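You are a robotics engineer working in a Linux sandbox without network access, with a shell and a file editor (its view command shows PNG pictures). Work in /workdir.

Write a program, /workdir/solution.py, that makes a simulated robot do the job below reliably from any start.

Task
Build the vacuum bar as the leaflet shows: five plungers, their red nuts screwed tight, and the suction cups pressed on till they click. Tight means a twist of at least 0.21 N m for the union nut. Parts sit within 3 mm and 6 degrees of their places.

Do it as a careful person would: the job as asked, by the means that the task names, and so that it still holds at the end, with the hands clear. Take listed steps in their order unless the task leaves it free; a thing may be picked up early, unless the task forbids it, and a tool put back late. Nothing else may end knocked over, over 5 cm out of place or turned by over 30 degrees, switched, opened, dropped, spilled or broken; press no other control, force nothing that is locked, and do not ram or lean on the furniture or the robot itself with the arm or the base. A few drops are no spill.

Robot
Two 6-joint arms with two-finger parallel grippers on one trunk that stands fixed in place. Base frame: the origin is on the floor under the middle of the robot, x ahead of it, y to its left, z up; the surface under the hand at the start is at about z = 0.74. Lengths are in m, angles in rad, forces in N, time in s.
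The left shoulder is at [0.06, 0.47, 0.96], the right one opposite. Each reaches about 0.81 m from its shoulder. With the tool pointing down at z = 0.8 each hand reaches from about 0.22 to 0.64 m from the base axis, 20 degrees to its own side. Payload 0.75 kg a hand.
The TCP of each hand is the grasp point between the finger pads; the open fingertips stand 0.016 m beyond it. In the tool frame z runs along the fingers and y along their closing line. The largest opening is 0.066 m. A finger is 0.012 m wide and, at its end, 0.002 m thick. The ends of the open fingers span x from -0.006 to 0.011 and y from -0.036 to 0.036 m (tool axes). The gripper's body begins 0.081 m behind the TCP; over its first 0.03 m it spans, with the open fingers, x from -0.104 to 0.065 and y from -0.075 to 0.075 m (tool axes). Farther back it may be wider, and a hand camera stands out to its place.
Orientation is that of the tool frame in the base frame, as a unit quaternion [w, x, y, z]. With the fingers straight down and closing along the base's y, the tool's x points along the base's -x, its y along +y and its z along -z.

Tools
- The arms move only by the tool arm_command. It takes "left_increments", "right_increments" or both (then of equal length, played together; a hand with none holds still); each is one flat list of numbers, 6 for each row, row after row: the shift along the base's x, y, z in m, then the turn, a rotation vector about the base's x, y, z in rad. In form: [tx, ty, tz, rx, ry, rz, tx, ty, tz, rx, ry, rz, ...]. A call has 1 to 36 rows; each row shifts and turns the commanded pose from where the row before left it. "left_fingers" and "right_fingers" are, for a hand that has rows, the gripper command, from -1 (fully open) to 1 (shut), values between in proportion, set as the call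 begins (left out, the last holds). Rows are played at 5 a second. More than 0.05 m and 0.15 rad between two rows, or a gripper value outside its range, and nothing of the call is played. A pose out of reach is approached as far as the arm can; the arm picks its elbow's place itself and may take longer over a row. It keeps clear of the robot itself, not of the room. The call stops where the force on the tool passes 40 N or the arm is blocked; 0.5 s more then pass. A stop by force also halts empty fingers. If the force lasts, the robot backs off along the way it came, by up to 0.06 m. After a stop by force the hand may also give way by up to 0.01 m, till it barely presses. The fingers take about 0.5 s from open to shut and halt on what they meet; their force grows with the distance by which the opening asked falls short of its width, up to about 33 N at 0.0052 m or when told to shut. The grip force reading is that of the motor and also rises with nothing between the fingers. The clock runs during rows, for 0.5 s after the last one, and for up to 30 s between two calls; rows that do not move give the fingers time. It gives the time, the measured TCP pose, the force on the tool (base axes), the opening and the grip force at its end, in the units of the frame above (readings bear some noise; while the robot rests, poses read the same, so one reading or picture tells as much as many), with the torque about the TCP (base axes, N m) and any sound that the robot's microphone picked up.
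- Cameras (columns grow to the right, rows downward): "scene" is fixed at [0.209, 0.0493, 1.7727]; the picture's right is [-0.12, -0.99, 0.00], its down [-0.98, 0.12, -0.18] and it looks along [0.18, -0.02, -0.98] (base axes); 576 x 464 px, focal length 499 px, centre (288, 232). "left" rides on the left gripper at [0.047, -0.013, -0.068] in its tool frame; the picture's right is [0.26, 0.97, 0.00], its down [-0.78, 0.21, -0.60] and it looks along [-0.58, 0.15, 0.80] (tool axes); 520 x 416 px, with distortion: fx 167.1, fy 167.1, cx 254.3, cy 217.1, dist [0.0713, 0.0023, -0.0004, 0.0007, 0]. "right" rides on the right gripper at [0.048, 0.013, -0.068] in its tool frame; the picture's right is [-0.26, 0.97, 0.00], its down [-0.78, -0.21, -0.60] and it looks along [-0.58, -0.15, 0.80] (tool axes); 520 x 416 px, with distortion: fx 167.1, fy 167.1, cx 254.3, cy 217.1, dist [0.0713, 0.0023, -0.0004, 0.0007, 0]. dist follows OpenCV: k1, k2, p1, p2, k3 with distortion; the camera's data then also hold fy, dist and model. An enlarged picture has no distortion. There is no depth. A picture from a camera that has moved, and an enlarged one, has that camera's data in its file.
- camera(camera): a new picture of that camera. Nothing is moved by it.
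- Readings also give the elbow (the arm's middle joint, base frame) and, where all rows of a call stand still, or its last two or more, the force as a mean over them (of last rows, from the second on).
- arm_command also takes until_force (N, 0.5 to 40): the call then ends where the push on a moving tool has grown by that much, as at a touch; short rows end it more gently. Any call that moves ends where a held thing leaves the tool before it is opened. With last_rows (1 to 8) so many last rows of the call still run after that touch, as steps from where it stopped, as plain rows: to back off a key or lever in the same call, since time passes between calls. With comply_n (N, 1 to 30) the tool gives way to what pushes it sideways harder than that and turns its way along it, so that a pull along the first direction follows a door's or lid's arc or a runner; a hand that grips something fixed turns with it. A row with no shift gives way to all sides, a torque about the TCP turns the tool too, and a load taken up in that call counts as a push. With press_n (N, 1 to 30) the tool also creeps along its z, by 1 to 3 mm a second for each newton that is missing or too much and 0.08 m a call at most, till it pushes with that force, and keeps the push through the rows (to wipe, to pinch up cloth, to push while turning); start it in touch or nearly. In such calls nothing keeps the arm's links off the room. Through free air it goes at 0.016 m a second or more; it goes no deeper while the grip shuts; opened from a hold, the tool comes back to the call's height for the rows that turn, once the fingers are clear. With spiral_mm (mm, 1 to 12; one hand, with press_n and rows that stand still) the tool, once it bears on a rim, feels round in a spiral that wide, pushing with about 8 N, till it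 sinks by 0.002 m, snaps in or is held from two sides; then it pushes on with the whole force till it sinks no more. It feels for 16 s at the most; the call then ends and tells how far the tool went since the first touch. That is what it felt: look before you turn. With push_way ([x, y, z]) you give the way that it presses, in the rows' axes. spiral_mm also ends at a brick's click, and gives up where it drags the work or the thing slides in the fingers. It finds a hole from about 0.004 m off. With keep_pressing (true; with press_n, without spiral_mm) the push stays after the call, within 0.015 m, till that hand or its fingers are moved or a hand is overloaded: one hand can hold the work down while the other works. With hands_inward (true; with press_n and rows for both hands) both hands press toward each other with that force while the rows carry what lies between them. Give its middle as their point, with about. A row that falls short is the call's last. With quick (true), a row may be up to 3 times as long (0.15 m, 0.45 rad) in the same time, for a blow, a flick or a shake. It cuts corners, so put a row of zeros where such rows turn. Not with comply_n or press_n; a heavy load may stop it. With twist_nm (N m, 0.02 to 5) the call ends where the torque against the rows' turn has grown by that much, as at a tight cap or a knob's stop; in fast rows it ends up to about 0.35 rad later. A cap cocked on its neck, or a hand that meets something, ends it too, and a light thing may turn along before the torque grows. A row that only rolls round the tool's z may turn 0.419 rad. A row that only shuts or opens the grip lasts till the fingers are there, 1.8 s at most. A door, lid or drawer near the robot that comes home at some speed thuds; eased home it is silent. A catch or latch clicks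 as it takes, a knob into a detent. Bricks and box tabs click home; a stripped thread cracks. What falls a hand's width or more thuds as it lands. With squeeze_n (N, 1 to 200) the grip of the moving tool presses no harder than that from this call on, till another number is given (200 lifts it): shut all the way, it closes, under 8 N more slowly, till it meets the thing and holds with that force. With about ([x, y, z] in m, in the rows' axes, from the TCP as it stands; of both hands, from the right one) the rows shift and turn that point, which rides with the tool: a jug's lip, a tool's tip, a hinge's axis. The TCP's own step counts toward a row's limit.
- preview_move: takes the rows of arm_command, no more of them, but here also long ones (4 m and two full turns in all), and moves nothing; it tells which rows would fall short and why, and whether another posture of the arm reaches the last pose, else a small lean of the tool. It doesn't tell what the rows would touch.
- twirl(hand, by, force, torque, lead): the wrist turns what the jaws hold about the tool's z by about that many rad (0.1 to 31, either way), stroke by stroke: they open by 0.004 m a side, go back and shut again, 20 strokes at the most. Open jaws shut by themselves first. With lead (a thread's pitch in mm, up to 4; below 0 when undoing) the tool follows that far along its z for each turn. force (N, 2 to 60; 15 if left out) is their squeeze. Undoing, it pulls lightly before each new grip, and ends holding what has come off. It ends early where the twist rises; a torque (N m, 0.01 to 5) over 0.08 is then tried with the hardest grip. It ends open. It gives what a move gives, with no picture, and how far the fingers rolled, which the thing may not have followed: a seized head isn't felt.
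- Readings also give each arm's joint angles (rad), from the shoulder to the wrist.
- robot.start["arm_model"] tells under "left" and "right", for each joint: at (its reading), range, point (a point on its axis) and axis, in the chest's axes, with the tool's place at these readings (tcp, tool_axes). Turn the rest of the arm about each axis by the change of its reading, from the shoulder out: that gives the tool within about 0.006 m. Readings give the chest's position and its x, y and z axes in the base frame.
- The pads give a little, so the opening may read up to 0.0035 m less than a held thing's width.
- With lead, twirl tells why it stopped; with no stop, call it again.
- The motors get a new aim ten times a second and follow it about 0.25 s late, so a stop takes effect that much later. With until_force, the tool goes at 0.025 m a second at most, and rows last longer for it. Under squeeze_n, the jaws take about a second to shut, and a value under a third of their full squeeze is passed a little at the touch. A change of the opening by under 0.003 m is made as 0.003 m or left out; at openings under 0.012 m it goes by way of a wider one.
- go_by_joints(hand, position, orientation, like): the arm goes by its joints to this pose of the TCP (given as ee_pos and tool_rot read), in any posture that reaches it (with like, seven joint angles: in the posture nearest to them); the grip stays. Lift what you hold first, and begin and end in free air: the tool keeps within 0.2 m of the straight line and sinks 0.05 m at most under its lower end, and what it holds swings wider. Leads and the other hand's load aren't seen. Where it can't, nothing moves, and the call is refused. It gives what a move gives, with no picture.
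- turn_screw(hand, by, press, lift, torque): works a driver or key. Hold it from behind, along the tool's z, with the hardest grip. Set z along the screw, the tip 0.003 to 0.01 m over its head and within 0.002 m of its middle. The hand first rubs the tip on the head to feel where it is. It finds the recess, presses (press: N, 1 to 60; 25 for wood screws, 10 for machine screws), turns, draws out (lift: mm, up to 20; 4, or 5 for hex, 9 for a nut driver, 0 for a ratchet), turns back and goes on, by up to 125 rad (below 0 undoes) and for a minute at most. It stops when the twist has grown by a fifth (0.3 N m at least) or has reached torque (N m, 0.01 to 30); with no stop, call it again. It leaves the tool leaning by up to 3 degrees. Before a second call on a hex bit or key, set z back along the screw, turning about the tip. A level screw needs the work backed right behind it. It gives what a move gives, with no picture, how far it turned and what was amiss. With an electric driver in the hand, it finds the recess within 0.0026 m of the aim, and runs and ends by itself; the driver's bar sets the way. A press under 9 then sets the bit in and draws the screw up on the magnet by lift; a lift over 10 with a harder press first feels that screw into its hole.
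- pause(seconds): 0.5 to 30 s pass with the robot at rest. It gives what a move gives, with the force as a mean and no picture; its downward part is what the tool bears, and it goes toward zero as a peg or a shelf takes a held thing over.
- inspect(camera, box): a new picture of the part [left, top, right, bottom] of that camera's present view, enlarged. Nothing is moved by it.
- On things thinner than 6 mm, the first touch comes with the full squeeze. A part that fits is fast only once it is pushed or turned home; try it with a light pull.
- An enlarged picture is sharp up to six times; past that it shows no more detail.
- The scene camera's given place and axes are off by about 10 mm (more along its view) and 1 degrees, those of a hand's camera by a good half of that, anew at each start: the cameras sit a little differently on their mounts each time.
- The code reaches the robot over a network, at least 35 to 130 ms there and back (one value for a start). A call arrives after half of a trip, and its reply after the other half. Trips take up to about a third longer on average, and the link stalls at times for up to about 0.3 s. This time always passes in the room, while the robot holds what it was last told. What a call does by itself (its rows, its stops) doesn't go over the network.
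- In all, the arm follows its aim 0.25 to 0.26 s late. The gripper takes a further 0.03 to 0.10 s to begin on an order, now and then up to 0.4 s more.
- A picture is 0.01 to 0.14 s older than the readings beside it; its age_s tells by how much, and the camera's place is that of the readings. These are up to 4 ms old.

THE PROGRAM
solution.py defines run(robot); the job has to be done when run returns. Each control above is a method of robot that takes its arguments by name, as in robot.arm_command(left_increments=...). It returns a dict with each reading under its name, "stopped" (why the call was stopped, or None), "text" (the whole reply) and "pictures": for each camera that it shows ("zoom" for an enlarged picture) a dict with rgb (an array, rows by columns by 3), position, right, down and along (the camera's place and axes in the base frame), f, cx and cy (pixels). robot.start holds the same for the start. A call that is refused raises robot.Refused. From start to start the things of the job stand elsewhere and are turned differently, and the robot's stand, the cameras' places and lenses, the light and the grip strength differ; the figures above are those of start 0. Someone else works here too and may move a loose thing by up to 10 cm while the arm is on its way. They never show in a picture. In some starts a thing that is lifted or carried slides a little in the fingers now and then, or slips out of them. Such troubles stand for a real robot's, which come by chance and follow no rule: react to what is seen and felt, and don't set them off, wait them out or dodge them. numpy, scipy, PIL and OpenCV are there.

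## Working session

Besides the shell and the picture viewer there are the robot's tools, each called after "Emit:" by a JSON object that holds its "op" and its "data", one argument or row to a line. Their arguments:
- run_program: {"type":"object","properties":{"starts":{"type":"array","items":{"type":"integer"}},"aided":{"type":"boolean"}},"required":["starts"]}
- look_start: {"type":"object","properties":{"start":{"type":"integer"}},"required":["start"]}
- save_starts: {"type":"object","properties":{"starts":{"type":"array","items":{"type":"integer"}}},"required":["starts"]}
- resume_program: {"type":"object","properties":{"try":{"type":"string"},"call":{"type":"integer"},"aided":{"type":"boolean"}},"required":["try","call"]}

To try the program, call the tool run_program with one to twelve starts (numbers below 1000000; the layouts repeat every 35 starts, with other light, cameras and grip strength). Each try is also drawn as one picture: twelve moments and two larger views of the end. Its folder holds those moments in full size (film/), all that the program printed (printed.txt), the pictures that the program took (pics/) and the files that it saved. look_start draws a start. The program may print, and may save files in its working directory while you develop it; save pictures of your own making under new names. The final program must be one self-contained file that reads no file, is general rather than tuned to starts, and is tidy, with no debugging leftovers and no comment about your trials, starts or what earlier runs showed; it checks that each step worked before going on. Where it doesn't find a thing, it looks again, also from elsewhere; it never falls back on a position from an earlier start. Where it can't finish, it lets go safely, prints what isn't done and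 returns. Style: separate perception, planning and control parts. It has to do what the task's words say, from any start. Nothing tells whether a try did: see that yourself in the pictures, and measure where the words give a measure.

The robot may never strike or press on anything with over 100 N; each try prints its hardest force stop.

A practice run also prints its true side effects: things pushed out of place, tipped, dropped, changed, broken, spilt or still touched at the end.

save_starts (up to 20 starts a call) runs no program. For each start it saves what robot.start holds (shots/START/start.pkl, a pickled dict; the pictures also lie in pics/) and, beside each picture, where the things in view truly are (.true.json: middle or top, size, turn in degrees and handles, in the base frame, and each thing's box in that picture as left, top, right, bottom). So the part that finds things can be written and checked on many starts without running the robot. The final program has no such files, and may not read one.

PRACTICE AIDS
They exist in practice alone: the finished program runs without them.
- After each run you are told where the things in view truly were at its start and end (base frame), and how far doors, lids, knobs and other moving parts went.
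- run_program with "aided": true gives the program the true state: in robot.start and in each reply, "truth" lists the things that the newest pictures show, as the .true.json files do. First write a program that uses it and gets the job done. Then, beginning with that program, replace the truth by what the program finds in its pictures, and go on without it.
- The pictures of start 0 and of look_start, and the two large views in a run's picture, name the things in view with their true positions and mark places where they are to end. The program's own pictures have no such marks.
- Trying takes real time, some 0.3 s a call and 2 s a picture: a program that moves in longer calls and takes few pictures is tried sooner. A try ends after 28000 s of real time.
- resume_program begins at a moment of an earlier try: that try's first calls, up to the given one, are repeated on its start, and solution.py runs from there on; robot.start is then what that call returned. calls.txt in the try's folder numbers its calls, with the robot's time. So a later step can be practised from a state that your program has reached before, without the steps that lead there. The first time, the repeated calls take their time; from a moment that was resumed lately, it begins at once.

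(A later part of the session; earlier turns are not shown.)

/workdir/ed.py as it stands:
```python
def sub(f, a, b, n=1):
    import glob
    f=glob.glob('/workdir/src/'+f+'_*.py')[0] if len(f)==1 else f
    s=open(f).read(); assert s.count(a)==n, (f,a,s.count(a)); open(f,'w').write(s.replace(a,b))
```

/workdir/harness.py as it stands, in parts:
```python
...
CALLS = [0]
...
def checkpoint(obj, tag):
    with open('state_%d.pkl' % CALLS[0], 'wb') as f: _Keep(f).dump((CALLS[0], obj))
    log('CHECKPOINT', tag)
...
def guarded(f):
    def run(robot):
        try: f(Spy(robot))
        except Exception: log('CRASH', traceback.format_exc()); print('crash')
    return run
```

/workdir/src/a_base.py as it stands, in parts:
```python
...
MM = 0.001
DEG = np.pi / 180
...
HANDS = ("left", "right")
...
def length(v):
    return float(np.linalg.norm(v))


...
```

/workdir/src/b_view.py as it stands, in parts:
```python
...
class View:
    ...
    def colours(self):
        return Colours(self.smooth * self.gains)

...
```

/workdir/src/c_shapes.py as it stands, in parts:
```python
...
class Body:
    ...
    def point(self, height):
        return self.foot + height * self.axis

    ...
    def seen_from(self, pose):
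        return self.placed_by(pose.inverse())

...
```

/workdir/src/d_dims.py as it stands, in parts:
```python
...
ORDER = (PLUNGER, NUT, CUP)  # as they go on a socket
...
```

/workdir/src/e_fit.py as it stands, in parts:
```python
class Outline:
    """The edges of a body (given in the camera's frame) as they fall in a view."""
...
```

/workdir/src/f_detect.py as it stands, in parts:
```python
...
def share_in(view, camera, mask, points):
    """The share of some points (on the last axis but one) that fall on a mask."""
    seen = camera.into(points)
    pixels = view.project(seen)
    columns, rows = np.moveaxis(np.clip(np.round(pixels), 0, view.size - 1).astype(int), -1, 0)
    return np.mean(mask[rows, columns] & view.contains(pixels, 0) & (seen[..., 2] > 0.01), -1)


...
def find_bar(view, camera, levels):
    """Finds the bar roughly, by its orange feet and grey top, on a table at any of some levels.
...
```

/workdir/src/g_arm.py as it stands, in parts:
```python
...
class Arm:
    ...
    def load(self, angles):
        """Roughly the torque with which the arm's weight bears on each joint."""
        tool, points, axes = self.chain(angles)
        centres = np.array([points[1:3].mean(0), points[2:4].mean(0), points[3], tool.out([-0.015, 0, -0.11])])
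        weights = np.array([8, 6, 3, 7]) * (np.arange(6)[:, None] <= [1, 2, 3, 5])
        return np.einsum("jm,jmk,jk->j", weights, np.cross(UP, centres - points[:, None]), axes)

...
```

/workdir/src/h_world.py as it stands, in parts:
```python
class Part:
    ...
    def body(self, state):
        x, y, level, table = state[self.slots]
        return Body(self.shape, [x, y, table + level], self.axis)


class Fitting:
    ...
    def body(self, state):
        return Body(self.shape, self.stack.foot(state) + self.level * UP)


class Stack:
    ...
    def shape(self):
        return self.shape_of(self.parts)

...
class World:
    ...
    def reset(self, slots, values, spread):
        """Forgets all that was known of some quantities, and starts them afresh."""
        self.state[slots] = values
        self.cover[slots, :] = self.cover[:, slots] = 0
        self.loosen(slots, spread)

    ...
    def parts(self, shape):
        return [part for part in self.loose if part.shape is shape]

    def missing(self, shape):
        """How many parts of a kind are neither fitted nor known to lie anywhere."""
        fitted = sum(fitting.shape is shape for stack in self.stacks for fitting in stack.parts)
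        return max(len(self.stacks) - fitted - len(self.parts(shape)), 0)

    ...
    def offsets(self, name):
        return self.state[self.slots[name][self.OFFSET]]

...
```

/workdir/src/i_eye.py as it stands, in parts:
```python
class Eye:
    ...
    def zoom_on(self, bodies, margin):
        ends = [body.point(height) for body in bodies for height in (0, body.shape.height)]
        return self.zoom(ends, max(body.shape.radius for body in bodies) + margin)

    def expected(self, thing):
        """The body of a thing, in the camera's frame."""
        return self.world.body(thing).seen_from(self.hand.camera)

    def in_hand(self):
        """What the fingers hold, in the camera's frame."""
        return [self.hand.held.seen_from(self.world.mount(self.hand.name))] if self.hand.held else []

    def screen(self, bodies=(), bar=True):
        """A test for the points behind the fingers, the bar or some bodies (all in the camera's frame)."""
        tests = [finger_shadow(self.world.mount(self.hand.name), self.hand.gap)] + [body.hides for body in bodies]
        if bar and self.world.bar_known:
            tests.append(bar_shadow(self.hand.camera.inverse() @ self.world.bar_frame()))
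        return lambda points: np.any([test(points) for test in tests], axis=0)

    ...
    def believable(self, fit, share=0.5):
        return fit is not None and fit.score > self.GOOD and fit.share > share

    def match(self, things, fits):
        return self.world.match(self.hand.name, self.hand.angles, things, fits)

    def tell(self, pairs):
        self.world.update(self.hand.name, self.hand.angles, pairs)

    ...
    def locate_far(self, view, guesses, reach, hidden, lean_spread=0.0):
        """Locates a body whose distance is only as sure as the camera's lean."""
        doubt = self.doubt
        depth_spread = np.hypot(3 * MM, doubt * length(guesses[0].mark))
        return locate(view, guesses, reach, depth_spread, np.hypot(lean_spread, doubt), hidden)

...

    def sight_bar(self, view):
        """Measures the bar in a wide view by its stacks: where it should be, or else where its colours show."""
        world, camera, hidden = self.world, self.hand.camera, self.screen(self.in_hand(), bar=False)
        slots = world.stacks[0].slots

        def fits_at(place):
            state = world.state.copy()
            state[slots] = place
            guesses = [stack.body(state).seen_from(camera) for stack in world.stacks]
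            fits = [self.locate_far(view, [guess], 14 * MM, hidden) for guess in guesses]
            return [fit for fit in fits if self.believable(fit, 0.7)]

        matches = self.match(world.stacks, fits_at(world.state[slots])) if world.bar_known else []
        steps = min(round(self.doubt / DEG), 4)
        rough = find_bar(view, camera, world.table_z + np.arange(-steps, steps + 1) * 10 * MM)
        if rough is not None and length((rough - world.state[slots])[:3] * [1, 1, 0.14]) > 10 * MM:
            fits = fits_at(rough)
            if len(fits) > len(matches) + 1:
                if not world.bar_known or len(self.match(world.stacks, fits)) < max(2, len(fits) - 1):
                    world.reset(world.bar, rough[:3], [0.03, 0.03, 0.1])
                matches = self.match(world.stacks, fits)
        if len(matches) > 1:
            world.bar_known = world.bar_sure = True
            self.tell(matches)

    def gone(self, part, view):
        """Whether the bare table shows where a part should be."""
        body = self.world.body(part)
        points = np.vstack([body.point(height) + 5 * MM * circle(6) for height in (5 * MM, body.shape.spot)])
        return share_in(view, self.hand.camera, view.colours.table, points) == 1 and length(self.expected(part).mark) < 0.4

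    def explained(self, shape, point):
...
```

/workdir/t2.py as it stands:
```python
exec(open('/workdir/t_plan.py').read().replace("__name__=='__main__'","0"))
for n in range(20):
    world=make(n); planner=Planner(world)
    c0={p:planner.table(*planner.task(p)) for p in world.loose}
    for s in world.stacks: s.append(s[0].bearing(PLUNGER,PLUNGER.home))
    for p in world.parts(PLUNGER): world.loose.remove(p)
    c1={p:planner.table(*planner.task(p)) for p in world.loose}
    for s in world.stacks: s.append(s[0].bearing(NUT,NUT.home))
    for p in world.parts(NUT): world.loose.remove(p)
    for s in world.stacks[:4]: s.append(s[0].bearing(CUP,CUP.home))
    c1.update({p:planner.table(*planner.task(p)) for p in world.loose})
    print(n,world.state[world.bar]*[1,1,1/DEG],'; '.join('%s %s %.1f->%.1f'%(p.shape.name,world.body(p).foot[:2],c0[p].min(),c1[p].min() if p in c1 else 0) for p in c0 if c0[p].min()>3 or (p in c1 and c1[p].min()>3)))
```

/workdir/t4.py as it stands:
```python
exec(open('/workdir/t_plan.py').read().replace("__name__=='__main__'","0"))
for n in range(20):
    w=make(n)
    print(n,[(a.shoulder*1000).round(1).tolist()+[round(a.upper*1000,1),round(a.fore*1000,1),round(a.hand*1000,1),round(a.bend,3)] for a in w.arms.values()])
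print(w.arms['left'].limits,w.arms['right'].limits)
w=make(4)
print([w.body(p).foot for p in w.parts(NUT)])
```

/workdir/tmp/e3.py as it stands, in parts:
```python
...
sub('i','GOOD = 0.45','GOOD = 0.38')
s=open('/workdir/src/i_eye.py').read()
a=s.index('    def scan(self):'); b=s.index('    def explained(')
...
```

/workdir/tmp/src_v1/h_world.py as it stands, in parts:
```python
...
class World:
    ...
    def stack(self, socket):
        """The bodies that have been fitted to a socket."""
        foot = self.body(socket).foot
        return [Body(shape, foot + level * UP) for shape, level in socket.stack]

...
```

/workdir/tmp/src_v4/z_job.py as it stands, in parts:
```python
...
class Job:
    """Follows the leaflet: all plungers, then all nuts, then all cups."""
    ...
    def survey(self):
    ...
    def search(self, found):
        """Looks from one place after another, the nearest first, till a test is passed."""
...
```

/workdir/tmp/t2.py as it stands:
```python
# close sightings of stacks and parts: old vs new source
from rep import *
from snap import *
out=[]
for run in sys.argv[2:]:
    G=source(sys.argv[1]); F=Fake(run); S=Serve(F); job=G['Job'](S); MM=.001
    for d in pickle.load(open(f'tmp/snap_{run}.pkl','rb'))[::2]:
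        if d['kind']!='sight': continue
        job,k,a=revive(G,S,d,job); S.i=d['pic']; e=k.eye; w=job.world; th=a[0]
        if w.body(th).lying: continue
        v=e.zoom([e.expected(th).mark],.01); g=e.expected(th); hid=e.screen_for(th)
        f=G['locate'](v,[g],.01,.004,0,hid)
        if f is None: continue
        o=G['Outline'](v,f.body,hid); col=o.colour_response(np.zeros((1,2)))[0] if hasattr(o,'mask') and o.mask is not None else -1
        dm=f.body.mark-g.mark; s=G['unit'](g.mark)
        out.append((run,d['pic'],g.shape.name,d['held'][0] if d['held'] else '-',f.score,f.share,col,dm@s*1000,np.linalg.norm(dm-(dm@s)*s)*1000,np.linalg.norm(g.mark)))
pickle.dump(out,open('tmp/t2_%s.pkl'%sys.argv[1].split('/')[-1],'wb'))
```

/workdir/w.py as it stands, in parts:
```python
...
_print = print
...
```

```bash
cd /workdir && cat > tmp/e4.py <<'EOF'
from ed import sub
s=open('/workdir/src/i_eye.py').read()
a=s.index('    def sight_bar(self'); b=s.index('    def gone(')
s=s[:a]+'''    def fit_stacks(self, place):
        """Looks for the stacks of a bar at some (x, y, yaw, table's level). Returns the fits, and how many failed."""
        world, hidden = self.world, self.screen(self.in_hand(), bar=False)
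        state = world.state.copy()
        state[world.stacks[0].slots] = place
        guesses = [stack.body(state).seen_from(self.hand.camera) for stack in world.stacks]
        guesses = [guess for guess in guesses if Outline(self.lens, guess, hidden).share > 0.8]
        if len(guesses) < 2:
            return [], 1
        view = self.zoom_on(guesses, 14 * MM)
        fits = [self.locate_far(view, [guess], 14 * MM, hidden) for guess in guesses]
        fits = [fit for fit in fits if self.believable(fit, 0.7)]
        return fits, len(guesses) - len(fits)

    def sight_bar(self, view):
        """Measures the bar by its stacks: where it should be, or else where its colours show in a wide view."""
        world = self.world
        place = world.state[world.stacks[0].slots]
        fits, failed = self.fit_stacks(place) if world.bar_known else ([], 1)
        if failed:
            steps = min(round(self.doubt / DEG), 4)
            rough = find_bar(view, self.hand.camera, world.table_z + np.arange(-steps, steps + 1) * 10 * MM)
            if rough is not None and length((rough - place) * [1, 1, 0.14, 1]) > 10 * MM:
                fits, place = max((fits, place), (self.fit_stacks(rough)[0], rough), key=lambda pair: len(pair[0]))
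        if len(fits) > 1:
            if not world.bar_known or len(self.match(world.stacks, fits)) < max(2, len(fits) - 1):
                world.reset(world.bar, place[:3], [0.02, 0.02, 0.1])
            world.bar_known = world.bar_sure = True
            self.tell(self.match(world.stacks, fits))

'''+s[b:]
open('/workdir/src/i_eye.py','w').write(s)
sub('i','''        return share_in(view, self.hand.camera, view.colours.table, points) == 1 and length(self.expected(part).mark) < 0.4
''','''        near = length(self.expected(part).mark) < 0.4
        return near and share_in(view, self.hand.camera, view.colours.table, points) == 1
''')
EOF
./py tmp/e4.py
cat > x_survey.py <<'EOF'
# survey only: compare with the truth
def _survey_only(robot):
    job = Job(robot); T0 = {}
    for t in robot.start.get('truth') or []: T0[(t['name'], tuple(np.round(t['centre'], 2)))] = t
    job.survey(); w = job.world
    job.search(lambda: w.bar_sure and not any(w.missing(s) for s in ORDER))
    checkpoint(job, 'survey')
    L = [r for _, _, r in _logs()]
    for r in L:
        for t in r.get('truth') or []: T0[(t['name'], tuple(np.round(t['centre'], 2)))] = t
    E = []
    for p in w.loose:
        b = w.body(p); c = b.point(b.shape.height / 2)
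        d = [c - t['centre'] for t in T0.values() if t['name'].endswith(p.shape.name)]
        E.append(min(d, key=length)[:2] * 1000)
    E = np.array(E); m = np.median(E, 0)
    bar = [t for t in T0.values() if t['name'].endswith('bar')][0]
    _print([len(w.parts(s)) for s in ORDER], 'common', m, 'worst', np.sort(np.hypot(*(E - m).T))[-3:], 'bar', (w.state[w.bar][:2] - bar['centre'][:2]) * 1000 - m, 'calls', CALLS[0], *[w.offsets(n) / DEG for n in HANDS])
def _logs():
    f = open('log.pkl', 'rb')
    while True:
        try: yield pickle.load(f)
        except EOFError: return
run = guarded(_survey_only)
EOF
./build.sh w.py x_survey.py && ./py lint.py
```

```text
2366 solution.py
unused local steps locate
unused local ray resting
unused local spread __init__
unused local grow match
unused local thing match
unused local camera screen_for
unused local sight screen_for
unused local hidden scan
unused local hidden fit_stacks
unused local view fit_stacks
unused local forms sight_held
unused local cells clearance
unused local poses rests
unused local now early_move
unused local start swivel
never used run
attr? start 1585
attr? arm_command 1652
attr? start 2076
attr? inspect 1042
long 232 124     def __init__(self, name, corners, rims, flanks, mark, pa
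long 1450 129                   & np.all((readings > arm.limits[:, 0] + 0.
```

Emit:
{"op": "run_program", "data": {
  "starts": [2,39,43,45,46,47,48,49,50,51,52,53],
  "aided": true
}}

```text
start 2: the program ran to its end; ended at 62 s after 53 calls; force stops 0; side effects: none; picture: runs/018_start2/film.png
truly, at the start (base frame, m): vacuum bar middle [0.515, -0.079, 0.773], turned -84.0 degrees; spring plunger middle [0.419, 0.011, 0.769], turned 26.0 degrees; spring plunger middle [0.424, -0.028, 0.769], turned -96.0 degrees; spring plunger middle [0.327, 0.128, 0.769], turned 114.0 degrees; spring plunger middle [0.602, 0.208, 0.769], turned 23.0 degrees; spring plunger middle [0.473, 0.265, 0.769], turned 65.0 degrees; union nut middle [0.416, 0.275, 0.747], turned -153.0 degrees; suction cup middle [0.366, -0.344, 0.752], turned 137.0 degrees; union nut middle [0.332, -0.25, 0.747], turned 54.0 degrees; suction cup middle [0.507, -0.401, 0.752], turned 141.0 degrees; union nut middle [0.27, -0.138, 0.747], turned 60.0 degrees; suction cup middle [0.271, -0.331, 0.752], turned 8.0 degrees; union nut middle [0.277, 0.032, 0.747], turned -25.0 degrees; suction cup middle [0.353, -0.115, 0.752], turned 30.0 degrees; union nut middle [0.653, -0.327, 0.747], turned -103.0 degrees; suction cup middle [0.303, -0.414, 0.752], turned -82.0 degrees
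truly, at the end (base frame, m): vacuum bar middle [0.515, -0.079, 0.773], turned -84.0 degrees; spring plunger middle [0.419, 0.011, 0.769], turned 26.0 degrees; spring plunger middle [0.424, -0.028, 0.769], turned -96.0 degrees; spring plunger middle [0.327, 0.128, 0.769], turned 114.0 degrees; spring plunger middle [0.602, 0.208, 0.769], turned 23.0 degrees; spring plunger middle [0.473, 0.265, 0.769], turned 65.0 degrees; union nut middle [0.416, 0.275, 0.747], turned -153.0 degrees; suction cup middle [0.366, -0.344, 0.752], turned 137.0 degrees; union nut middle [0.332, -0.25, 0.747], turned 54.0 degrees; suction cup middle [0.507, -0.401, 0.752], turned 141.0 degrees; union nut middle [0.27, -0.138, 0.747], turned 60.0 degrees; suction cup middle [0.271, -0.331, 0.752], turned 8.0 degrees; union nut middle [0.277, 0.032, 0.747], turned -25.0 degrees; suction cup middle [0.353, -0.115, 0.752], turned 30.0 degrees; union nut middle [0.653, -0.327, 0.747], turned -103.0 degrees; suction cup middle [0.303, -0.414, 0.752], turned -82.0 degrees
[5, 5, 5] common [3.4 0.5] worst [3.2 3.4 3.5] bar [0.8 -0.8] calls 53 [-2.6 0.9 -0.2 6.6 -2.4 -0.1] [-0.7 0.1 0.1 1.8 -0.5 3.3]

start 39: the program ran to its end; ended at 66 s after 63 calls; force stops 0; side effects: none; picture: runs/018_start39/film.png
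truly, at the start (base frame, m): vacuum bar middle [0.488, -0.022, 0.773], turned -90.0 degrees; spring plunger middle [0.406, -0.003, 0.769], turned 136.0 degrees; spring plunger middle [0.304, 0.105, 0.769], turned 0.0 degrees; spring plunger middle [0.318, 0.033, 0.769], turned -178.0 degrees; spring plunger middle [0.351, -0.075, 0.769], turned 41.0 degrees; spring plunger middle [0.608, 0.107, 0.769], turned 75.0 degrees; union nut middle [0.329, 0.328, 0.747], turned 59.0 degrees; suction cup middle [0.601, -0.16, 0.752], turned 6.0 degrees; union nut middle [0.618, 0.028, 0.747], turned 32.0 degrees; suction cup middle [0.309, -0.255, 0.752], turned 72.0 degrees; union nut middle [0.595, -0.108, 0.747], turned -80.0 degrees; suction cup middle [0.551, -0.244, 0.752], turned -144.0 degrees; union nut middle [0.386, 0.123, 0.747], turned -48.0 degrees; suction cup middle [0.305, -0.193, 0.752], turned -157.0 degrees; union nut middle [0.37, -0.129, 0.747], turned -101.0 degrees; suction cup middle [0.465, -0.321, 0.752], turned 169.0 degrees
truly, at the end (base frame, m): vacuum bar middle [0.488, -0.022, 0.773], turned -90.0 degrees; spring plunger middle [0.406, -0.003, 0.769], turned 136.0 degrees; spring plunger middle [0.304, 0.105, 0.769], turned 0.0 degrees; spring plunger middle [0.318, 0.033, 0.769], turned -178.0 degrees; spring plunger middle [0.351, -0.075, 0.769], turned 41.0 degrees; spring plunger middle [0.608, 0.107, 0.769], turned 75.0 degrees; union nut middle [0.329, 0.328, 0.747], turned 59.0 degrees; suction cup middle [0.601, -0.16, 0.752], turned 6.0 degrees; union nut middle [0.618, 0.028, 0.747], turned 32.0 degrees; suction cup middle [0.309, -0.255, 0.752], turned 72.0 degrees; union nut middle [0.595, -0.108, 0.747], turned -80.0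 degrees; suction cup middle [0.551, -0.244, 0.752], turned -144.0 degrees; union nut middle [0.386, 0.123, 0.747], turned -48.0 degrees; suction cup middle [0.305, -0.193, 0.752], turned -157.0 degrees; union nut middle [0.37, -0.129, 0.747], turned -101.0 degrees; suction cup middle [0.465, -0.321, 0.752], turned 169.0 degrees
[5, 5, 5] common [-5.5 0.9] worst [0.9 1.2 1.2] bar [-0.3 0.0] calls 63 [0.8 -0.4 0.6 -2.3 1.0 -1.0] [-0.5 -0.3 0.1 1.0 1.2 0.9]

start 43: the program ran to its end; ended at 64 s after 59 calls; force stops 0; side effects: none; picture: runs/018_start43/film.png
truly, at the start (base frame, m): vacuum bar middle [0.484, 0.019, 0.773], turned -89.0 degrees; spring plunger middle [0.282, 0.315, 0.769], turned 49.0 degrees; spring plunger middle [0.62, 0.37, 0.769], turned -98.0 degrees; spring plunger middle [0.539, 0.364, 0.769], turned 102.0 degrees; spring plunger middle [0.585, 0.218, 0.769], turned 155.0 degrees; spring plunger middle [0.325, 0.086, 0.769], turned -128.0 degrees; union nut middle [0.339, 0.017, 0.747], turned -3.0 degrees; suction cup middle [0.445, -0.252, 0.752], turned -90.0 degrees; union nut middle [0.366, -0.129, 0.747], turned 173.0 degrees; suction cup middle [0.599, -0.05, 0.752], turned 108.0 degrees; union nut middle [0.436, -0.202, 0.747], turned 110.0 degrees; suction cup middle [0.601, -0.151, 0.752], turned 67.0 degrees; union nut middle [0.362, -0.196, 0.747], turned 64.0 degrees; suction cup middle [0.387, -0.024, 0.752], turned 90.0 degrees; union nut middle [0.398, 0.055, 0.747], turned -96.0 degrees; suction cup middle [0.576, 0.08, 0.752], turned 54.0 degrees
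truly, at the end (base frame, m): vacuum bar middle [0.484, 0.019, 0.773], turned -89.0 degrees; spring plunger middle [0.282, 0.315, 0.769], turned 49.0 degrees; spring plunger middle [0.62, 0.37, 0.769], turned -98.0 degrees; spring plunger middle [0.539, 0.364, 0.769], turned 102.0 degrees; spring plunger middle [0.585, 0.218, 0.769], turned 155.0 degrees; spring plunger middle [0.325, 0.086, 0.769], turned -128.0 degrees; union nut middle [0.339, 0.017, 0.747], turned -3.0 degrees; suction cup middle [0.445, -0.252, 0.752], turned -90.0 degrees; union nut middle [0.366, -0.129, 0.747], turned 173.0 degrees; suction cup middle [0.599, -0.05, 0.752], turned 108.0 degrees; union nut middle [0.436, -0.202, 0.747], turned 110.0 degrees; suction cup middle [0.601, -0.151, 0.752], turned 67.0 degrees; union nut middle [0.362, -0.196, 0.747], turned 64.0 degrees; suction cup middle [0.387, -0.024, 0.752], turned 90.0 degrees; union nut middle [0.398, 0.055, 0.747], turned -96.0 degrees; suction cup middle [0.576, 0.08, 0.752], turned 54.0 degrees
[5, 5, 5] common [0.7 1.3] worst [1.0 1.1 1.3] bar [-0.1 -0.0] calls 59 [1.1 -0.5 0.4 -2.4 -0.2 -1.8] [-0.3 -0.0 -0.1 1.1 -0.2 -0.2]

start 45: the program ran to its end; ended at 63 s after 59 calls; force stops 0; side effects: none; picture: runs/018_start45/film.png
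truly, at the start (base frame, m): vacuum bar middle [0.483, 0.085, 0.773], turned -89.0 degrees; spring plunger middle [0.306, 0.089, 0.769], turned 85.0 degrees; spring plunger middle [0.367, 0.426, 0.769], turned 10.0 degrees; spring plunger middle [0.316, 0.011, 0.769], turned 163.0 degrees; spring plunger middle [0.712, 0.421, 0.769], turned -82.0 degrees; spring plunger middle [0.379, 0.259, 0.769], turned -44.0 degrees; union nut middle [0.58, 0.06, 0.747], turned 161.0 degrees; suction cup middle [0.354, -0.238, 0.752], turned -46.0 degrees; union nut middle [0.604, 0.267, 0.747], turned 36.0 degrees; suction cup middle [0.391, -0.037, 0.752], turned 148.0 degrees; union nut middle [0.52, -0.158, 0.747], turned 160.0 degrees; suction cup middle [0.592, -0.034, 0.752], turned 166.0 degrees; union nut middle [0.596, -0.093, 0.747], turned -49.0 degrees; suction cup middle [0.468, -0.14, 0.752], turned 86.0 degrees; union nut middle [0.324, -0.043, 0.747], turned 112.0 degrees; suction cup middle [0.652, -0.196, 0.752], turned -155.0 degrees
truly, at the end (base frame, m): vacuum bar middle [0.483, 0.085, 0.773], turned -89.0 degrees; spring plunger middle [0.306, 0.089, 0.769], turned 85.0 degrees; spring plunger middle [0.367, 0.426, 0.769], turned 10.0 degrees; spring plunger middle [0.316, 0.011, 0.769], turned 163.0 degrees; spring plunger middle [0.712, 0.421, 0.769], turned -82.0 degrees; spring plunger middle [0.379, 0.259, 0.769], turned -44.0 degrees; union nut middle [0.58, 0.06, 0.747], turned 161.0 degrees; suction cup middle [0.354, -0.238, 0.752], turned -46.0 degrees; union nut middle [0.604, 0.267, 0.747], turned 36.0 degrees; suction cup middle [0.391, -0.037, 0.752], turned 148.0 degrees; union nut middle [0.52, -0.158, 0.747], turned 160.0 degrees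; suction cup middle [0.592, -0.034, 0.752], turned 166.0 degrees; union nut middle [0.596, -0.093, 0.747], turned -49.0 degrees; suction cup middle [0.468, -0.14, 0.752], turned 86.0 degrees; union nut middle [0.324, -0.043, 0.747], turned 112.0 degrees; suction cup middle [0.652, -0.196, 0.752], turned -155.0 degrees
[5, 5, 5] common [-0.7 3.9] worst [1.7 1.9 2.4] bar [-0.6 -0.7] calls 59 [-0.3 -0.1 0.2 1.9 0.5 1.9] [-0.3 0.2 -0.2 1.6 0.2 -0.8]

start 46: the program ran to its end; ended at 57 s after 49 calls; force stops 0; side effects: none; picture: runs/018_start46/film.png
truly, at the start (base frame, m): vacuum bar middle [0.467, 0.058, 0.773], turned 87.0 degrees; spring plunger middle [0.377, 0.226, 0.769], turned 136.0 degrees; spring plunger middle [0.606, 0.219, 0.769], turned -64.0 degrees; spring plunger middle [0.292, 0.064, 0.769], turned 92.0 degrees; spring plunger middle [0.692, 0.243, 0.769], turned -31.0 degrees; spring plunger middle [0.661, 0.343, 0.769], turned 85.0 degrees; union nut middle [0.622, 0.117, 0.747], turned -73.0 degrees; suction cup middle [0.287, -0.267, 0.752], turned 28.0 degrees; union nut middle [0.609, -0.041, 0.747], turned 5.0 degrees; suction cup middle [0.326, -0.176, 0.752], turned 95.0 degrees; union nut middle [0.366, 0.161, 0.747], turned 94.0 degrees; suction cup middle [0.535, -0.263, 0.752], turned -60.0 degrees; union nut middle [0.596, -0.128, 0.747], turned 53.0 degrees; suction cup middle [0.317, -0.003, 0.752], turned 180.0 degrees; union nut middle [0.584, 0.047, 0.747], turned -153.0 degrees; suction cup middle [0.454, -0.263, 0.752], turned -76.0 degrees
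truly, at the end (base frame, m): vacuum bar middle [0.467, 0.058, 0.773], turned 87.0 degrees; spring plunger middle [0.377, 0.226, 0.769], turned 136.0 degrees; spring plunger middle [0.606, 0.219, 0.769], turned -64.0 degrees; spring plunger middle [0.292, 0.064, 0.769], turned 92.0 degrees; spring plunger middle [0.692, 0.243, 0.769], turned -31.0 degrees; spring plunger middle [0.661, 0.343, 0.769], turned 85.0 degrees; union nut middle [0.622, 0.117, 0.747], turned -73.0 degrees; suction cup middle [0.287, -0.267, 0.752], turned 28.0 degrees; union nut middle [0.609, -0.041, 0.747], turned 5.0 degrees; suction cup middle [0.326, -0.176, 0.752], turned 95.0 degrees; union nut middle [0.366, 0.161, 0.747], turned 94.0 degrees; suction cup middle [0.535, -0.263, 0.752], turned -60.0 degrees; union nut middle [0.596, -0.128, 0.747], turned 53.0 degrees; suction cup middle [0.317, -0.003, 0.752], turned 180.0 degrees; union nut middle [0.584, 0.047, 0.747], turned -153.0 degrees; suction cup middle [0.454, -0.263, 0.752], turned -76.0 degrees
[5, 5, 5] common [0.1 -8.6] worst [5.1 5.2 5.9] bar [-0.2 1.4] calls 49 [0.4 0.2 -0.2 -3.0 -0.8 -1.7] [0.1 0.4 -0.4 -2.8 2.7 -3.6]

start 47: the program ran to its end; ended at 62 s after 53 calls; force stops 0; side effects: none; picture: runs/018_start47/film.png
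truly, at the start (base frame, m): vacuum bar middle [0.487, -0.02, 0.773], turned 88.0 degrees; spring plunger middle [0.394, -0.091, 0.769], turned 27.0 degrees; spring plunger middle [0.324, 0.143, 0.769], turned -44.0 degrees; spring plunger middle [0.661, 0.139, 0.769], turned -18.0 degrees; spring plunger middle [0.599, 0.26, 0.769], turned 8.0 degrees; spring plunger middle [0.297, 0.217, 0.769], turned 62.0 degrees; union nut middle [0.363, -0.207, 0.747], turned -110.0 degrees; suction cup middle [0.584, -0.334, 0.752], turned -117.0 degrees; union nut middle [0.514, -0.242, 0.747], turned -126.0 degrees; suction cup middle [0.491, -0.316, 0.752], turned -110.0 degrees; union nut middle [0.389, 0.022, 0.747], turned 29.0 degrees; suction cup middle [0.439, -0.246, 0.752], turned -97.0 degrees; union nut middle [0.338, -0.07, 0.747], turned 122.0 degrees; suction cup middle [0.297, -0.276, 0.752], turned -51.0 degrees; union nut middle [0.577, -0.134, 0.747], turned -27.0 degrees; suction cup middle [0.577, 0.014, 0.752], turned -115.0 degrees
truly, at the end (base frame, m): vacuum bar middle [0.487, -0.02, 0.773], turned 88.0 degrees; spring plunger middle [0.394, -0.091, 0.769], turned 27.0 degrees; spring plunger middle [0.324, 0.143, 0.769], turned -44.0 degrees; spring plunger middle [0.661, 0.139, 0.769], turned -18.0 degrees; spring plunger middle [0.599, 0.26, 0.769], turned 8.0 degrees; spring plunger middle [0.297, 0.217, 0.769], turned 62.0 degrees; union nut middle [0.363, -0.207, 0.747], turned -110.0 degrees; suction cup middle [0.584, -0.334, 0.752], turned -117.0 degrees; union nut middle [0.514, -0.242, 0.747], turned -126.0 degrees; suction cup middle [0.491, -0.316, 0.752], turned -110.0 degrees; union nut middle [0.389, 0.022, 0.747], turned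 29.0 degrees; suction cup middle [0.439, -0.246, 0.752], turned -97.0 degrees; union nut middle [0.338, -0.07, 0.747], turned 122.0 degrees; suction cup middle [0.297, -0.276, 0.752], turned -51.0 degrees; union nut middle [0.577, -0.134, 0.747], turned -27.0 degrees; suction cup middle [0.577, 0.014, 0.752], turned -115.0 degrees
[5, 5, 5] common [-6.6 0.5] worst [1.1 1.2 1.5] bar [-0.3 -0.1] calls 53 [1.6 0.0 0.4 -3.7 2.7 -0.8] [-0.8 -0.5 0.2 1.8 1.1 -1.0]

start 48: the program ran to its end; ended at 136 s after 127 calls; force stops 0; side effects: none; picture: runs/018_start48/film.png
truly, at the start (base frame, m): vacuum bar middle [0.515, 0.118, 0.773], turned -90.0 degrees; spring plunger middle [0.501, 0.342, 0.769], turned -104.0 degrees; spring plunger middle [0.331, 0.169, 0.769], turned -73.0 degrees; spring plunger middle [0.423, 0.315, 0.769], turned 85.0 degrees; spring plunger middle [0.344, 0.47, 0.769], turned -149.0 degrees; spring plunger middle [0.412, 0.465, 0.769], turned 17.0 degrees; union nut middle [0.386, 0.175, 0.747], turned 103.0 degrees; suction cup middle [0.436, 0.176, 0.752], turned 168.0 degrees; union nut middle [0.352, 0.269, 0.747], turned 14.0 degrees; suction cup middle [0.696, -0.194, 0.752], turned -118.0 degrees; union nut middle [0.605, 0.208, 0.747], turned 5.0 degrees; suction cup middle [0.614, 0.113, 0.752], turned -41.0 degrees; union nut middle [0.506, -0.11, 0.747], turned -30.0 degrees; suction cup middle [0.33, -0.024, 0.752], turned 11.0 degrees; union nut middle [0.656, -0.124, 0.747], turned 171.0 degrees; suction cup middle [0.404, -0.089, 0.752], turned 34.0 degrees
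truly, at the end (base frame, m): vacuum bar middle [0.515, 0.118, 0.773], turned -90.0 degrees; spring plunger middle [0.501, 0.342, 0.769], turned -104.0 degrees; spring plunger middle [0.331, 0.169, 0.769], turned -73.0 degrees; spring plunger middle [0.423, 0.315, 0.769], turned 85.0 degrees; spring plunger middle [0.344, 0.47, 0.769], turned -149.0 degrees; spring plunger middle [0.412, 0.465, 0.769], turned 17.0 degrees; union nut middle [0.386, 0.175, 0.747], turned 103.0 degrees; suction cup middle [0.436, 0.176, 0.752], turned 168.0 degrees; union nut middle [0.352, 0.269, 0.747], turned 14.0 degrees; suction cup middle [0.696, -0.194, 0.752], turned -118.0 degrees; union nut middle [0.605, 0.208, 0.747], turned 5.0 degrees; suction cup middle [0.614, 0.113, 0.752], turned -41.0 degrees; union nut middle [0.506, -0.11, 0.747], turned -30.0 degrees; suction cup middle [0.33, -0.024, 0.752], turned 11.0 degrees; union nut middle [0.656, -0.124, 0.747], turned 171.0 degrees; suction cup middle [0.404, -0.089, 0.752], turned 34.0 degrees
[5, 5, 5] common [7.4 -5.8] worst [4.6 4.8 6.9] bar [-0.5 -1.0] calls 127 [-1.4 0.6 -0.5 1.4 -2.5 -0.8] [0.4 0.3 -0.5 -3.2 0.9 -4.7]

start 49: the program ran to its end; ended at 69 s after 60 calls; force stops 0; side effects: none; picture: runs/018_start49/film.png
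truly, at the start (base frame, m): vacuum bar middle [0.5, 0.228, 0.773], turned -89.0 degrees; spring plunger middle [0.352, 0.353, 0.769], turned 143.0 degrees; spring plunger middle [0.58, 0.258, 0.769], turned 49.0 degrees; spring plunger middle [0.624, 0.228, 0.769], turned -32.0 degrees; spring plunger middle [0.638, 0.457, 0.769], turned 114.0 degrees; spring plunger middle [0.624, 0.565, 0.769], turned -134.0 degrees; union nut middle [0.353, 0.231, 0.747], turned 44.0 degrees; suction cup middle [0.578, -0.163, 0.752], turned 163.0 degrees; union nut middle [0.345, 0.564, 0.747], turned 111.0 degrees; suction cup middle [0.508, -0.057, 0.752], turned 15.0 degrees; union nut middle [0.412, 0.271, 0.747], turned -111.0 degrees; suction cup middle [0.62, 0.04, 0.752], turned 32.0 degrees; union nut middle [0.361, 0.15, 0.747], turned -30.0 degrees; suction cup middle [0.441, -0.054, 0.752], turned 103.0 degrees; union nut middle [0.352, -0.077, 0.747], turned 10.0 degrees; suction cup middle [0.3, -0.003, 0.752], turned 131.0 degrees
truly, at the end (base frame, m): vacuum bar middle [0.5, 0.228, 0.773], turned -89.0 degrees; spring plunger middle [0.352, 0.353, 0.769], turned 143.0 degrees; spring plunger middle [0.58, 0.258, 0.769], turned 49.0 degrees; spring plunger middle [0.624, 0.228, 0.769], turned -32.0 degrees; spring plunger middle [0.638, 0.457, 0.769], turned 114.0 degrees; spring plunger middle [0.624, 0.565, 0.769], turned -134.0 degrees; union nut middle [0.353, 0.231, 0.747], turned 44.0 degrees; suction cup middle [0.578, -0.163, 0.752], turned 163.0 degrees; union nut middle [0.345, 0.564, 0.747], turned 111.0 degrees; suction cup middle [0.508, -0.057, 0.752], turned 15.0 degrees; union nut middle [0.412, 0.271, 0.747], turned -111.0 degrees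; suction cup middle [0.62, 0.04, 0.752], turned 32.0 degrees; union nut middle [0.361, 0.15, 0.747], turned -30.0 degrees; suction cup middle [0.441, -0.054, 0.752], turned 103.0 degrees; union nut middle [0.352, -0.077, 0.747], turned 10.0 degrees; suction cup middle [0.3, -0.003, 0.752], turned 131.0 degrees
[5, 5, 5] common [3.1 -1.1] worst [2.1 2.4 2.5] bar [0.3 0.1] calls 60 [-0.6 -0.3 0.1 1.0 -1.7 -1.4] [-0.9 -0.2 0.5 1.7 -0.6 -1.6]

start 50: the program ran to its end; ended at 60 s after 53 calls; force stops 0; side effects: none; picture: runs/018_start50/film.png
truly, at the start (base frame, m): vacuum bar middle [0.463, 0.019, 0.773], turned -90.0 degrees; spring plunger middle [0.324, 0.167, 0.769], turned 166.0 degrees; spring plunger middle [0.549, 0.09, 0.769], turned 4.0 degrees; spring plunger middle [0.374, 0.006, 0.769], turned -36.0 degrees; spring plunger middle [0.302, 0.259, 0.769], turned 12.0 degrees; spring plunger middle [0.664, 0.158, 0.769], turned 83.0 degrees; union nut middle [0.315, 0.006, 0.747], turned -172.0 degrees; suction cup middle [0.498, -0.298, 0.752], turned -114.0 degrees; union nut middle [0.579, -0.209, 0.747], turned 62.0 degrees; suction cup middle [0.303, -0.114, 0.752], turned 30.0 degrees; union nut middle [0.366, -0.222, 0.747], turned 120.0 degrees; suction cup middle [0.416, -0.306, 0.752], turned 53.0 degrees; union nut middle [0.371, 0.122, 0.747], turned 99.0 degrees; suction cup middle [0.637, -0.187, 0.752], turned 165.0 degrees; union nut middle [0.554, 0.021, 0.747], turned -30.0 degrees; suction cup middle [0.69, -0.315, 0.752], turned -134.0 degrees
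truly, at the end (base frame, m): vacuum bar middle [0.463, 0.019, 0.773], turned -90.0 degrees; spring plunger middle [0.324, 0.167, 0.769], turned 166.0 degrees; spring plunger middle [0.549, 0.09, 0.769], turned 4.0 degrees; spring plunger middle [0.374, 0.006, 0.769], turned -36.0 degrees; spring plunger middle [0.302, 0.259, 0.769], turned 12.0 degrees; spring plunger middle [0.664, 0.158, 0.769], turned 83.0 degrees; union nut middle [0.315, 0.006, 0.747], turned -172.0 degrees; suction cup middle [0.498, -0.298, 0.752], turned -114.0 degrees; union nut middle [0.579, -0.209, 0.747], turned 62.0 degrees; suction cup middle [0.303, -0.114, 0.752], turned 30.0 degrees; union nut middle [0.366, -0.222, 0.747], turned 120.0 degrees; suction cup middle [0.416, -0.306, 0.752], turned 53.0 degrees; union nut middle [0.371, 0.122, 0.747], turned 99.0 degrees; suction cup middle [0.637, -0.187, 0.752], turned 165.0 degrees; union nut middle [0.554, 0.021, 0.747], turned -30.0 degrees; suction cup middle [0.69, -0.315, 0.752], turned -134.0 degrees
[5, 5, 5] common [-3.3 0.0] worst [0.8 0.9 1.1] bar [-0.5 -0.4] calls 53 [0.7 -0.4 0.1 -1.8 0.9 -2.6] [-0.1 0.1 0.0 -0.0 1.1 -5.6]

start 51: the program ran to its end; ended at 62 s after 59 calls; force stops 0; side effects: none; picture: runs/018_start51/film.png
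truly, at the start (base frame, m): vacuum bar middle [0.485, 0.037, 0.773], turned -91.0 degrees; spring plunger middle [0.671, 0.283, 0.769], turned -141.0 degrees; spring plunger middle [0.601, 0.157, 0.769], turned -117.0 degrees; spring plunger middle [0.292, 0.312, 0.769], turned -50.0 degrees; spring plunger middle [0.307, 0.156, 0.769], turned 145.0 degrees; spring plunger middle [0.57, 0.08, 0.769], turned 118.0 degrees; union nut middle [0.352, -0.036, 0.747], turned -62.0 degrees; suction cup middle [0.644, -0.252, 0.752], turned 91.0 degrees; union nut middle [0.389, 0.186, 0.747], turned -41.0 degrees; suction cup middle [0.502, -0.197, 0.752], turned -158.0 degrees; union nut middle [0.595, 0.029, 0.747], turned -76.0 degrees; suction cup middle [0.351, 0.023, 0.752], turned 17.0 degrees; union nut middle [0.37, 0.099, 0.747], turned -165.0 degrees; suction cup middle [0.581, -0.157, 0.752], turned -86.0 degrees; union nut middle [0.288, 0.098, 0.747], turned -162.0 degrees; suction cup middle [0.363, -0.225, 0.752], turned -67.0 degrees
truly, at the end (base frame, m): vacuum bar middle [0.485, 0.037, 0.773], turned -91.0 degrees; spring plunger middle [0.671, 0.283, 0.769], turned -141.0 degrees; spring plunger middle [0.601, 0.157, 0.769], turned -117.0 degrees; spring plunger middle [0.292, 0.312, 0.769], turned -50.0 degrees; spring plunger middle [0.307, 0.156, 0.769], turned 145.0 degrees; spring plunger middle [0.57, 0.08, 0.769], turned 118.0 degrees; union nut middle [0.352, -0.036, 0.747], turned -62.0 degrees; suction cup middle [0.644, -0.252, 0.752], turned 91.0 degrees; union nut middle [0.389, 0.186, 0.747], turned -41.0 degrees; suction cup middle [0.502, -0.197, 0.752], turned -158.0 degrees; union nut middle [0.595, 0.029, 0.747], turned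 -76.0 degrees; suction cup middle [0.351, 0.023, 0.752], turned 17.0 degrees; union nut middle [0.37, 0.099, 0.747], turned -165.0 degrees; suction cup middle [0.581, -0.157, 0.752], turned -86.0 degrees; union nut middle [0.288, 0.098, 0.747], turned -162.0 degrees; suction cup middle [0.363, -0.225, 0.752], turned -67.0 degrees
[5, 5, 5] common [-0.1 -1.6] worst [1.4 1.5 1.8] bar [-0.1 0.1] calls 59 [0.5 0.7 -0.7 -1.0 1.9 0.9] [1.5 0.3 -0.3 -4.2 -0.2 -2.3]

start 52: the program ran to its end; ended at 64 s after 52 calls; force stops 0; side effects: none; picture: runs/018_start52/film.png
truly, at the start (base frame, m): vacuum bar middle [0.438, -0.072, 0.773], turned -90.0 degrees; spring plunger middle [0.282, -0.032, 0.769], turned -137.0 degrees; spring plunger middle [0.57, -0.05, 0.769], turned 178.0 degrees; spring plunger middle [0.309, 0.272, 0.769], turned 168.0 degrees; spring plunger middle [0.418, 0.143, 0.769], turned -121.0 degrees; spring plunger middle [0.619, 0.076, 0.769], turned -16.0 degrees; union nut middle [0.257, -0.235, 0.747], turned -78.0 degrees; suction cup middle [0.386, -0.349, 0.752], turned -43.0 degrees; union nut middle [0.245, -0.128, 0.747], turned 101.0 degrees; suction cup middle [0.343, -0.099, 0.752], turned -159.0 degrees; union nut middle [0.335, 0.103, 0.747], turned 90.0 degrees; suction cup middle [0.518, -0.013, 0.752], turned -80.0 degrees; union nut middle [0.601, -0.169, 0.747], turned 8.0 degrees; suction cup middle [0.532, -0.256, 0.752], turned -167.0 degrees; union nut middle [0.585, -0.352, 0.747], turned 100.0 degrees; suction cup middle [0.358, -0.154, 0.752], turned 162.0 degrees
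truly, at the end (base frame, m): vacuum bar middle [0.438, -0.072, 0.773], turned -90.0 degrees; spring plunger middle [0.282, -0.032, 0.769], turned -137.0 degrees; spring plunger middle [0.57, -0.05, 0.769], turned 178.0 degrees; spring plunger middle [0.309, 0.272, 0.769], turned 168.0 degrees; spring plunger middle [0.418, 0.143, 0.769], turned -121.0 degrees; spring plunger middle [0.619, 0.076, 0.769], turned -16.0 degrees; union nut middle [0.257, -0.235, 0.747], turned -78.0 degrees; suction cup middle [0.386, -0.349, 0.752], turned -43.0 degrees; union nut middle [0.245, -0.128, 0.747], turned 101.0 degrees; suction cup middle [0.343, -0.099, 0.752], turned -159.0 degrees; union nut middle [0.335, 0.103, 0.747], turned 90.0 degrees; suction cup middle [0.518, -0.013, 0.752], turned -80.0 degrees; union nut middle [0.601, -0.169, 0.747], turned 8.0 degrees; suction cup middle [0.532, -0.256, 0.752], turned -167.0 degrees; union nut middle [0.585, -0.352, 0.747], turned 100.0 degrees; suction cup middle [0.358, -0.154, 0.752], turned 162.0 degrees
[5, 5, 5] common [-5.9 2.7] worst [1.2 1.6 1.8] bar [0.2 -0.1] calls 52 [-0.6 0.1 -0.3 2.4 2.5 -2.7] [0.3 0.1 -0.1 0.4 1.3 0.6]

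start 53: the program ran to its end; ended at 63 s after 61 calls; force stops 0; side effects: none; picture: runs/018_start53/film.png
truly, at the start (base frame, m): vacuum bar middle [0.44, 0.01, 0.773], turned -90.0 degrees; spring plunger middle [0.333, 0.181, 0.769], turned 44.0 degrees; spring plunger middle [0.312, 0.134, 0.769], turned 158.0 degrees; spring plunger middle [0.332, 0.364, 0.769], turned -20.0 degrees; spring plunger middle [0.595, 0.228, 0.769], turned 148.0 degrees; spring plunger middle [0.556, 0.159, 0.769], turned -32.0 degrees; union nut middle [0.343, 0.072, 0.747], turned -165.0 degrees; suction cup middle [0.35, 0.01, 0.752], turned 152.0 degrees; union nut middle [0.34, 0.236, 0.747], turned -2.0 degrees; suction cup middle [0.299, -0.2, 0.752], turned -67.0 degrees; union nut middle [0.541, 0.018, 0.747], turned 156.0 degrees; suction cup middle [0.568, -0.093, 0.752], turned -64.0 degrees; union nut middle [0.35, -0.136, 0.747], turned 77.0 degrees; suction cup middle [0.475, -0.281, 0.752], turned -94.0 degrees; union nut middle [0.543, 0.098, 0.747], turned -172.0 degrees; suction cup middle [0.271, -0.273, 0.752], turned 57.0 degrees
truly, at the end (base frame, m): vacuum bar middle [0.44, 0.01, 0.773], turned -90.0 degrees; spring plunger middle [0.333, 0.181, 0.769], turned 44.0 degrees; spring plunger middle [0.312, 0.134, 0.769], turned 158.0 degrees; spring plunger middle [0.332, 0.364, 0.769], turned -20.0 degrees; spring plunger middle [0.595, 0.228, 0.769], turned 148.0 degrees; spring plunger middle [0.556, 0.159, 0.769], turned -32.0 degrees; union nut middle [0.343, 0.072, 0.747], turned -165.0 degrees; suction cup middle [0.35, 0.01, 0.752], turned 152.0 degrees; union nut middle [0.34, 0.236, 0.747], turned -2.0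 degrees; suction cup middle [0.299, -0.2, 0.752], turned -67.0 degrees; union nut middle [0.541, 0.018, 0.747], turned 156.0 degrees; suction cup middle [0.568, -0.093, 0.752], turned -64.0 degrees; union nut middle [0.35, -0.136, 0.747], turned 77.0 degrees; suction cup middle [0.475, -0.281, 0.752], turned -94.0 degrees; union nut middle [0.543, 0.098, 0.747], turned -172.0 degrees; suction cup middle [0.271, -0.273, 0.752], turned 57.0 degrees
[5, 5, 5] common [-1.5 0.4] worst [0.5 0.6 0.6] bar [0.1 0.0] calls 61 [0.7 -0.0 -0.1 -1.6 0.9 0.3] [-0.7 -0.4 0.3 1.5 -0.3 -2.5]
```

```bash
cd /workdir; grep "scan()\|adopt(.) -> None Body(pl" runs/018_start48/out.txt | cut -c1-110 | head -50; ls runs/018_start48/*.jpg | wc -l
```

```text
[13] l.adopt(.) -> None Body(plunger,[498.0 352.9 740.0],[0.0 0.0 57.3]) 0.60
[15] l.adopt(.) -> None Body(plunger,[423.4 324.3 740.0],[0.0 0.0 57.3]) 0.55
[15] l.scan() -> None nnncccpp bar [520.6 128.0 91.3] True off [-0.1 -0.2 -0.2 0.8 -1.4 -1.3] tz 740.0
[19] l.adopt(.) -> None Body(plunger,[339.4 173.9 740.0],[0.0 0.0 57.3]) 0.57
[19] l.scan() -> None nnncccppnncp bar [524.1 126.4 91.0] True off [-0.0 -0.0 -0.3 0.9 -1.8 -1.2] tz 740.0
[27] l.scan() -> None nnncccppnncp bar [527.7 124.4 90.4] True off [0.1 0.1 -0.1 1.3 -2.4 -0.5] tz 740.0
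[31] l.scan() -> None nnncccppnncp bar [529.0 123.0 90.4] True off [0.0 0.4 -0.4 1.4 -2.5 -0.6] tz 740.0
[35] l.adopt(.) -> None Body(plunger,[355.2 473.1 739.9],[0.0 0.0 57.3]) 0.62
[35] l.scan() -> None nnncccppnncpp bar [529.6 123.0 90.5] True off [0.0 0.5 -0.5 1.5 -2.5 -0.6] tz 739.9
[49] r.scan() -> None nnncccppnncppc bar [520.7 110.9 89.0] True off [0.5 0.4 -0.3 -3.4 1.4 -4.1] tz 739.8
[53] r.scan() -> None nnncccppnncppc bar [520.6 110.6 89.0] True off [0.4 0.2 -0.1 -3.4 1.1 -3.8] tz 739.5
[61] r.scan() -> None nnncccppnncppc bar [521.9 111.7 89.2] True off [0.3 0.5 -0.2 -3.4 0.8 -4.4] tz 739.0
[64] r.scan() -> None nnncccppnncppc bar [522.1 111.2 89.2] True off [0.3 0.5 -0.2 -3.2 1.0 -4.7] tz 738.8
[67] r.scan() -> None nnncccppnncppc bar [522.0 111.3 89.2] True off [0.3 0.5 -0.3 -3.2 1.1 -4.6] tz 738.9
[69] r.scan() -> None nnncccppnncppc bar [522.1 111.3 89.2] True off [0.3 0.5 -0.3 -3.2 1.1 -4.6] tz 738.9
[71] r.scan() -> None nnncccppnncppc bar [522.1 111.4 89.2] True off [0.4 0.5 -0.3 -3.2 1.0 -4.7] tz 738.8
[75] r.scan() -> None nnncccppnncppc bar [522.4 111.3 89.2] True off [0.3 0.4 -0.3 -3.1 1.0 -4.6] tz 738.8
[79] r.scan() -> None nnncccppnncppc bar [522.4 111.4 89.2] True off [0.3 0.5 -0.3 -3.2 1.1 -4.6] tz 738.9
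[87] r.scan() -> None nnncccppnncppc bar [522.4 110.7 89.2] True off [0.2 0.4 -0.3 -3.2 1.0 -4.7] tz 738.9
[93] r.scan() -> None nnncccppnncppc bar [522.3 110.6 89.2] True off [0.2 0.4 -0.2 -3.2 1.0 -4.7] tz 738.8
[97] r.scan() -> None nnncccppnncppc bar [522.4 110.5 89.2] True off [0.2 0.4 -0.2 -3.2 1.0 -4.7] tz 738.7
[104] r.scan() -> None nnncccppnncppc bar [522.4 110.4 89.2] True off [0.2 0.4 -0.2 -3.2 1.0 -4.7] tz 738.7
[106] r.scan() -> None nnncccppnncppc bar [522.4 109.9 89.2] True off [0.1 0.4 -0.2 -3.2 0.9 -4.7] tz 738.5
[112] r.scan() -> None nnncccppnncppc bar [522.4 109.8 89.2] True off [0.2 0.4 -0.2 -3.2 0.8 -4.7] tz 738.4
[114] r.scan() -> None nnncccppnncppc bar [522.4 109.8 89.2] True off [0.2 0.4 -0.2 -3.2 0.8 -4.7] tz 738.4
[116] r.scan() -> None nnncccppnncppc bar [522.3 109.8 89.2] True off [0.2 0.3 -0.3 -3.1 0.8 -4.8] tz 738.3
[118] r.scan() -> None nnncccppnncppc bar [522.2 110.0 89.2] True off [0.2 0.3 -0.3 -3.2 0.9 -4.7] tz 738.5
[122] r.scan() -> None nnncccppnncppc bar [522.2 109.5 89.1] True off [0.2 0.2 -0.3 -3.2 0.9 -4.7] tz 738.5
[127] l.adopt(.) -> None Body(plunger,[423.1 459.1 738.7],[0.0 0.0 57.3]) 0.60
[127] l.scan() -> None nnncccppnncppcp bar [521.8 111.1 89.2] True off [-1.4 0.6 -0.5 1.4 -2.5 -0.8] tz 738.7
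160
```

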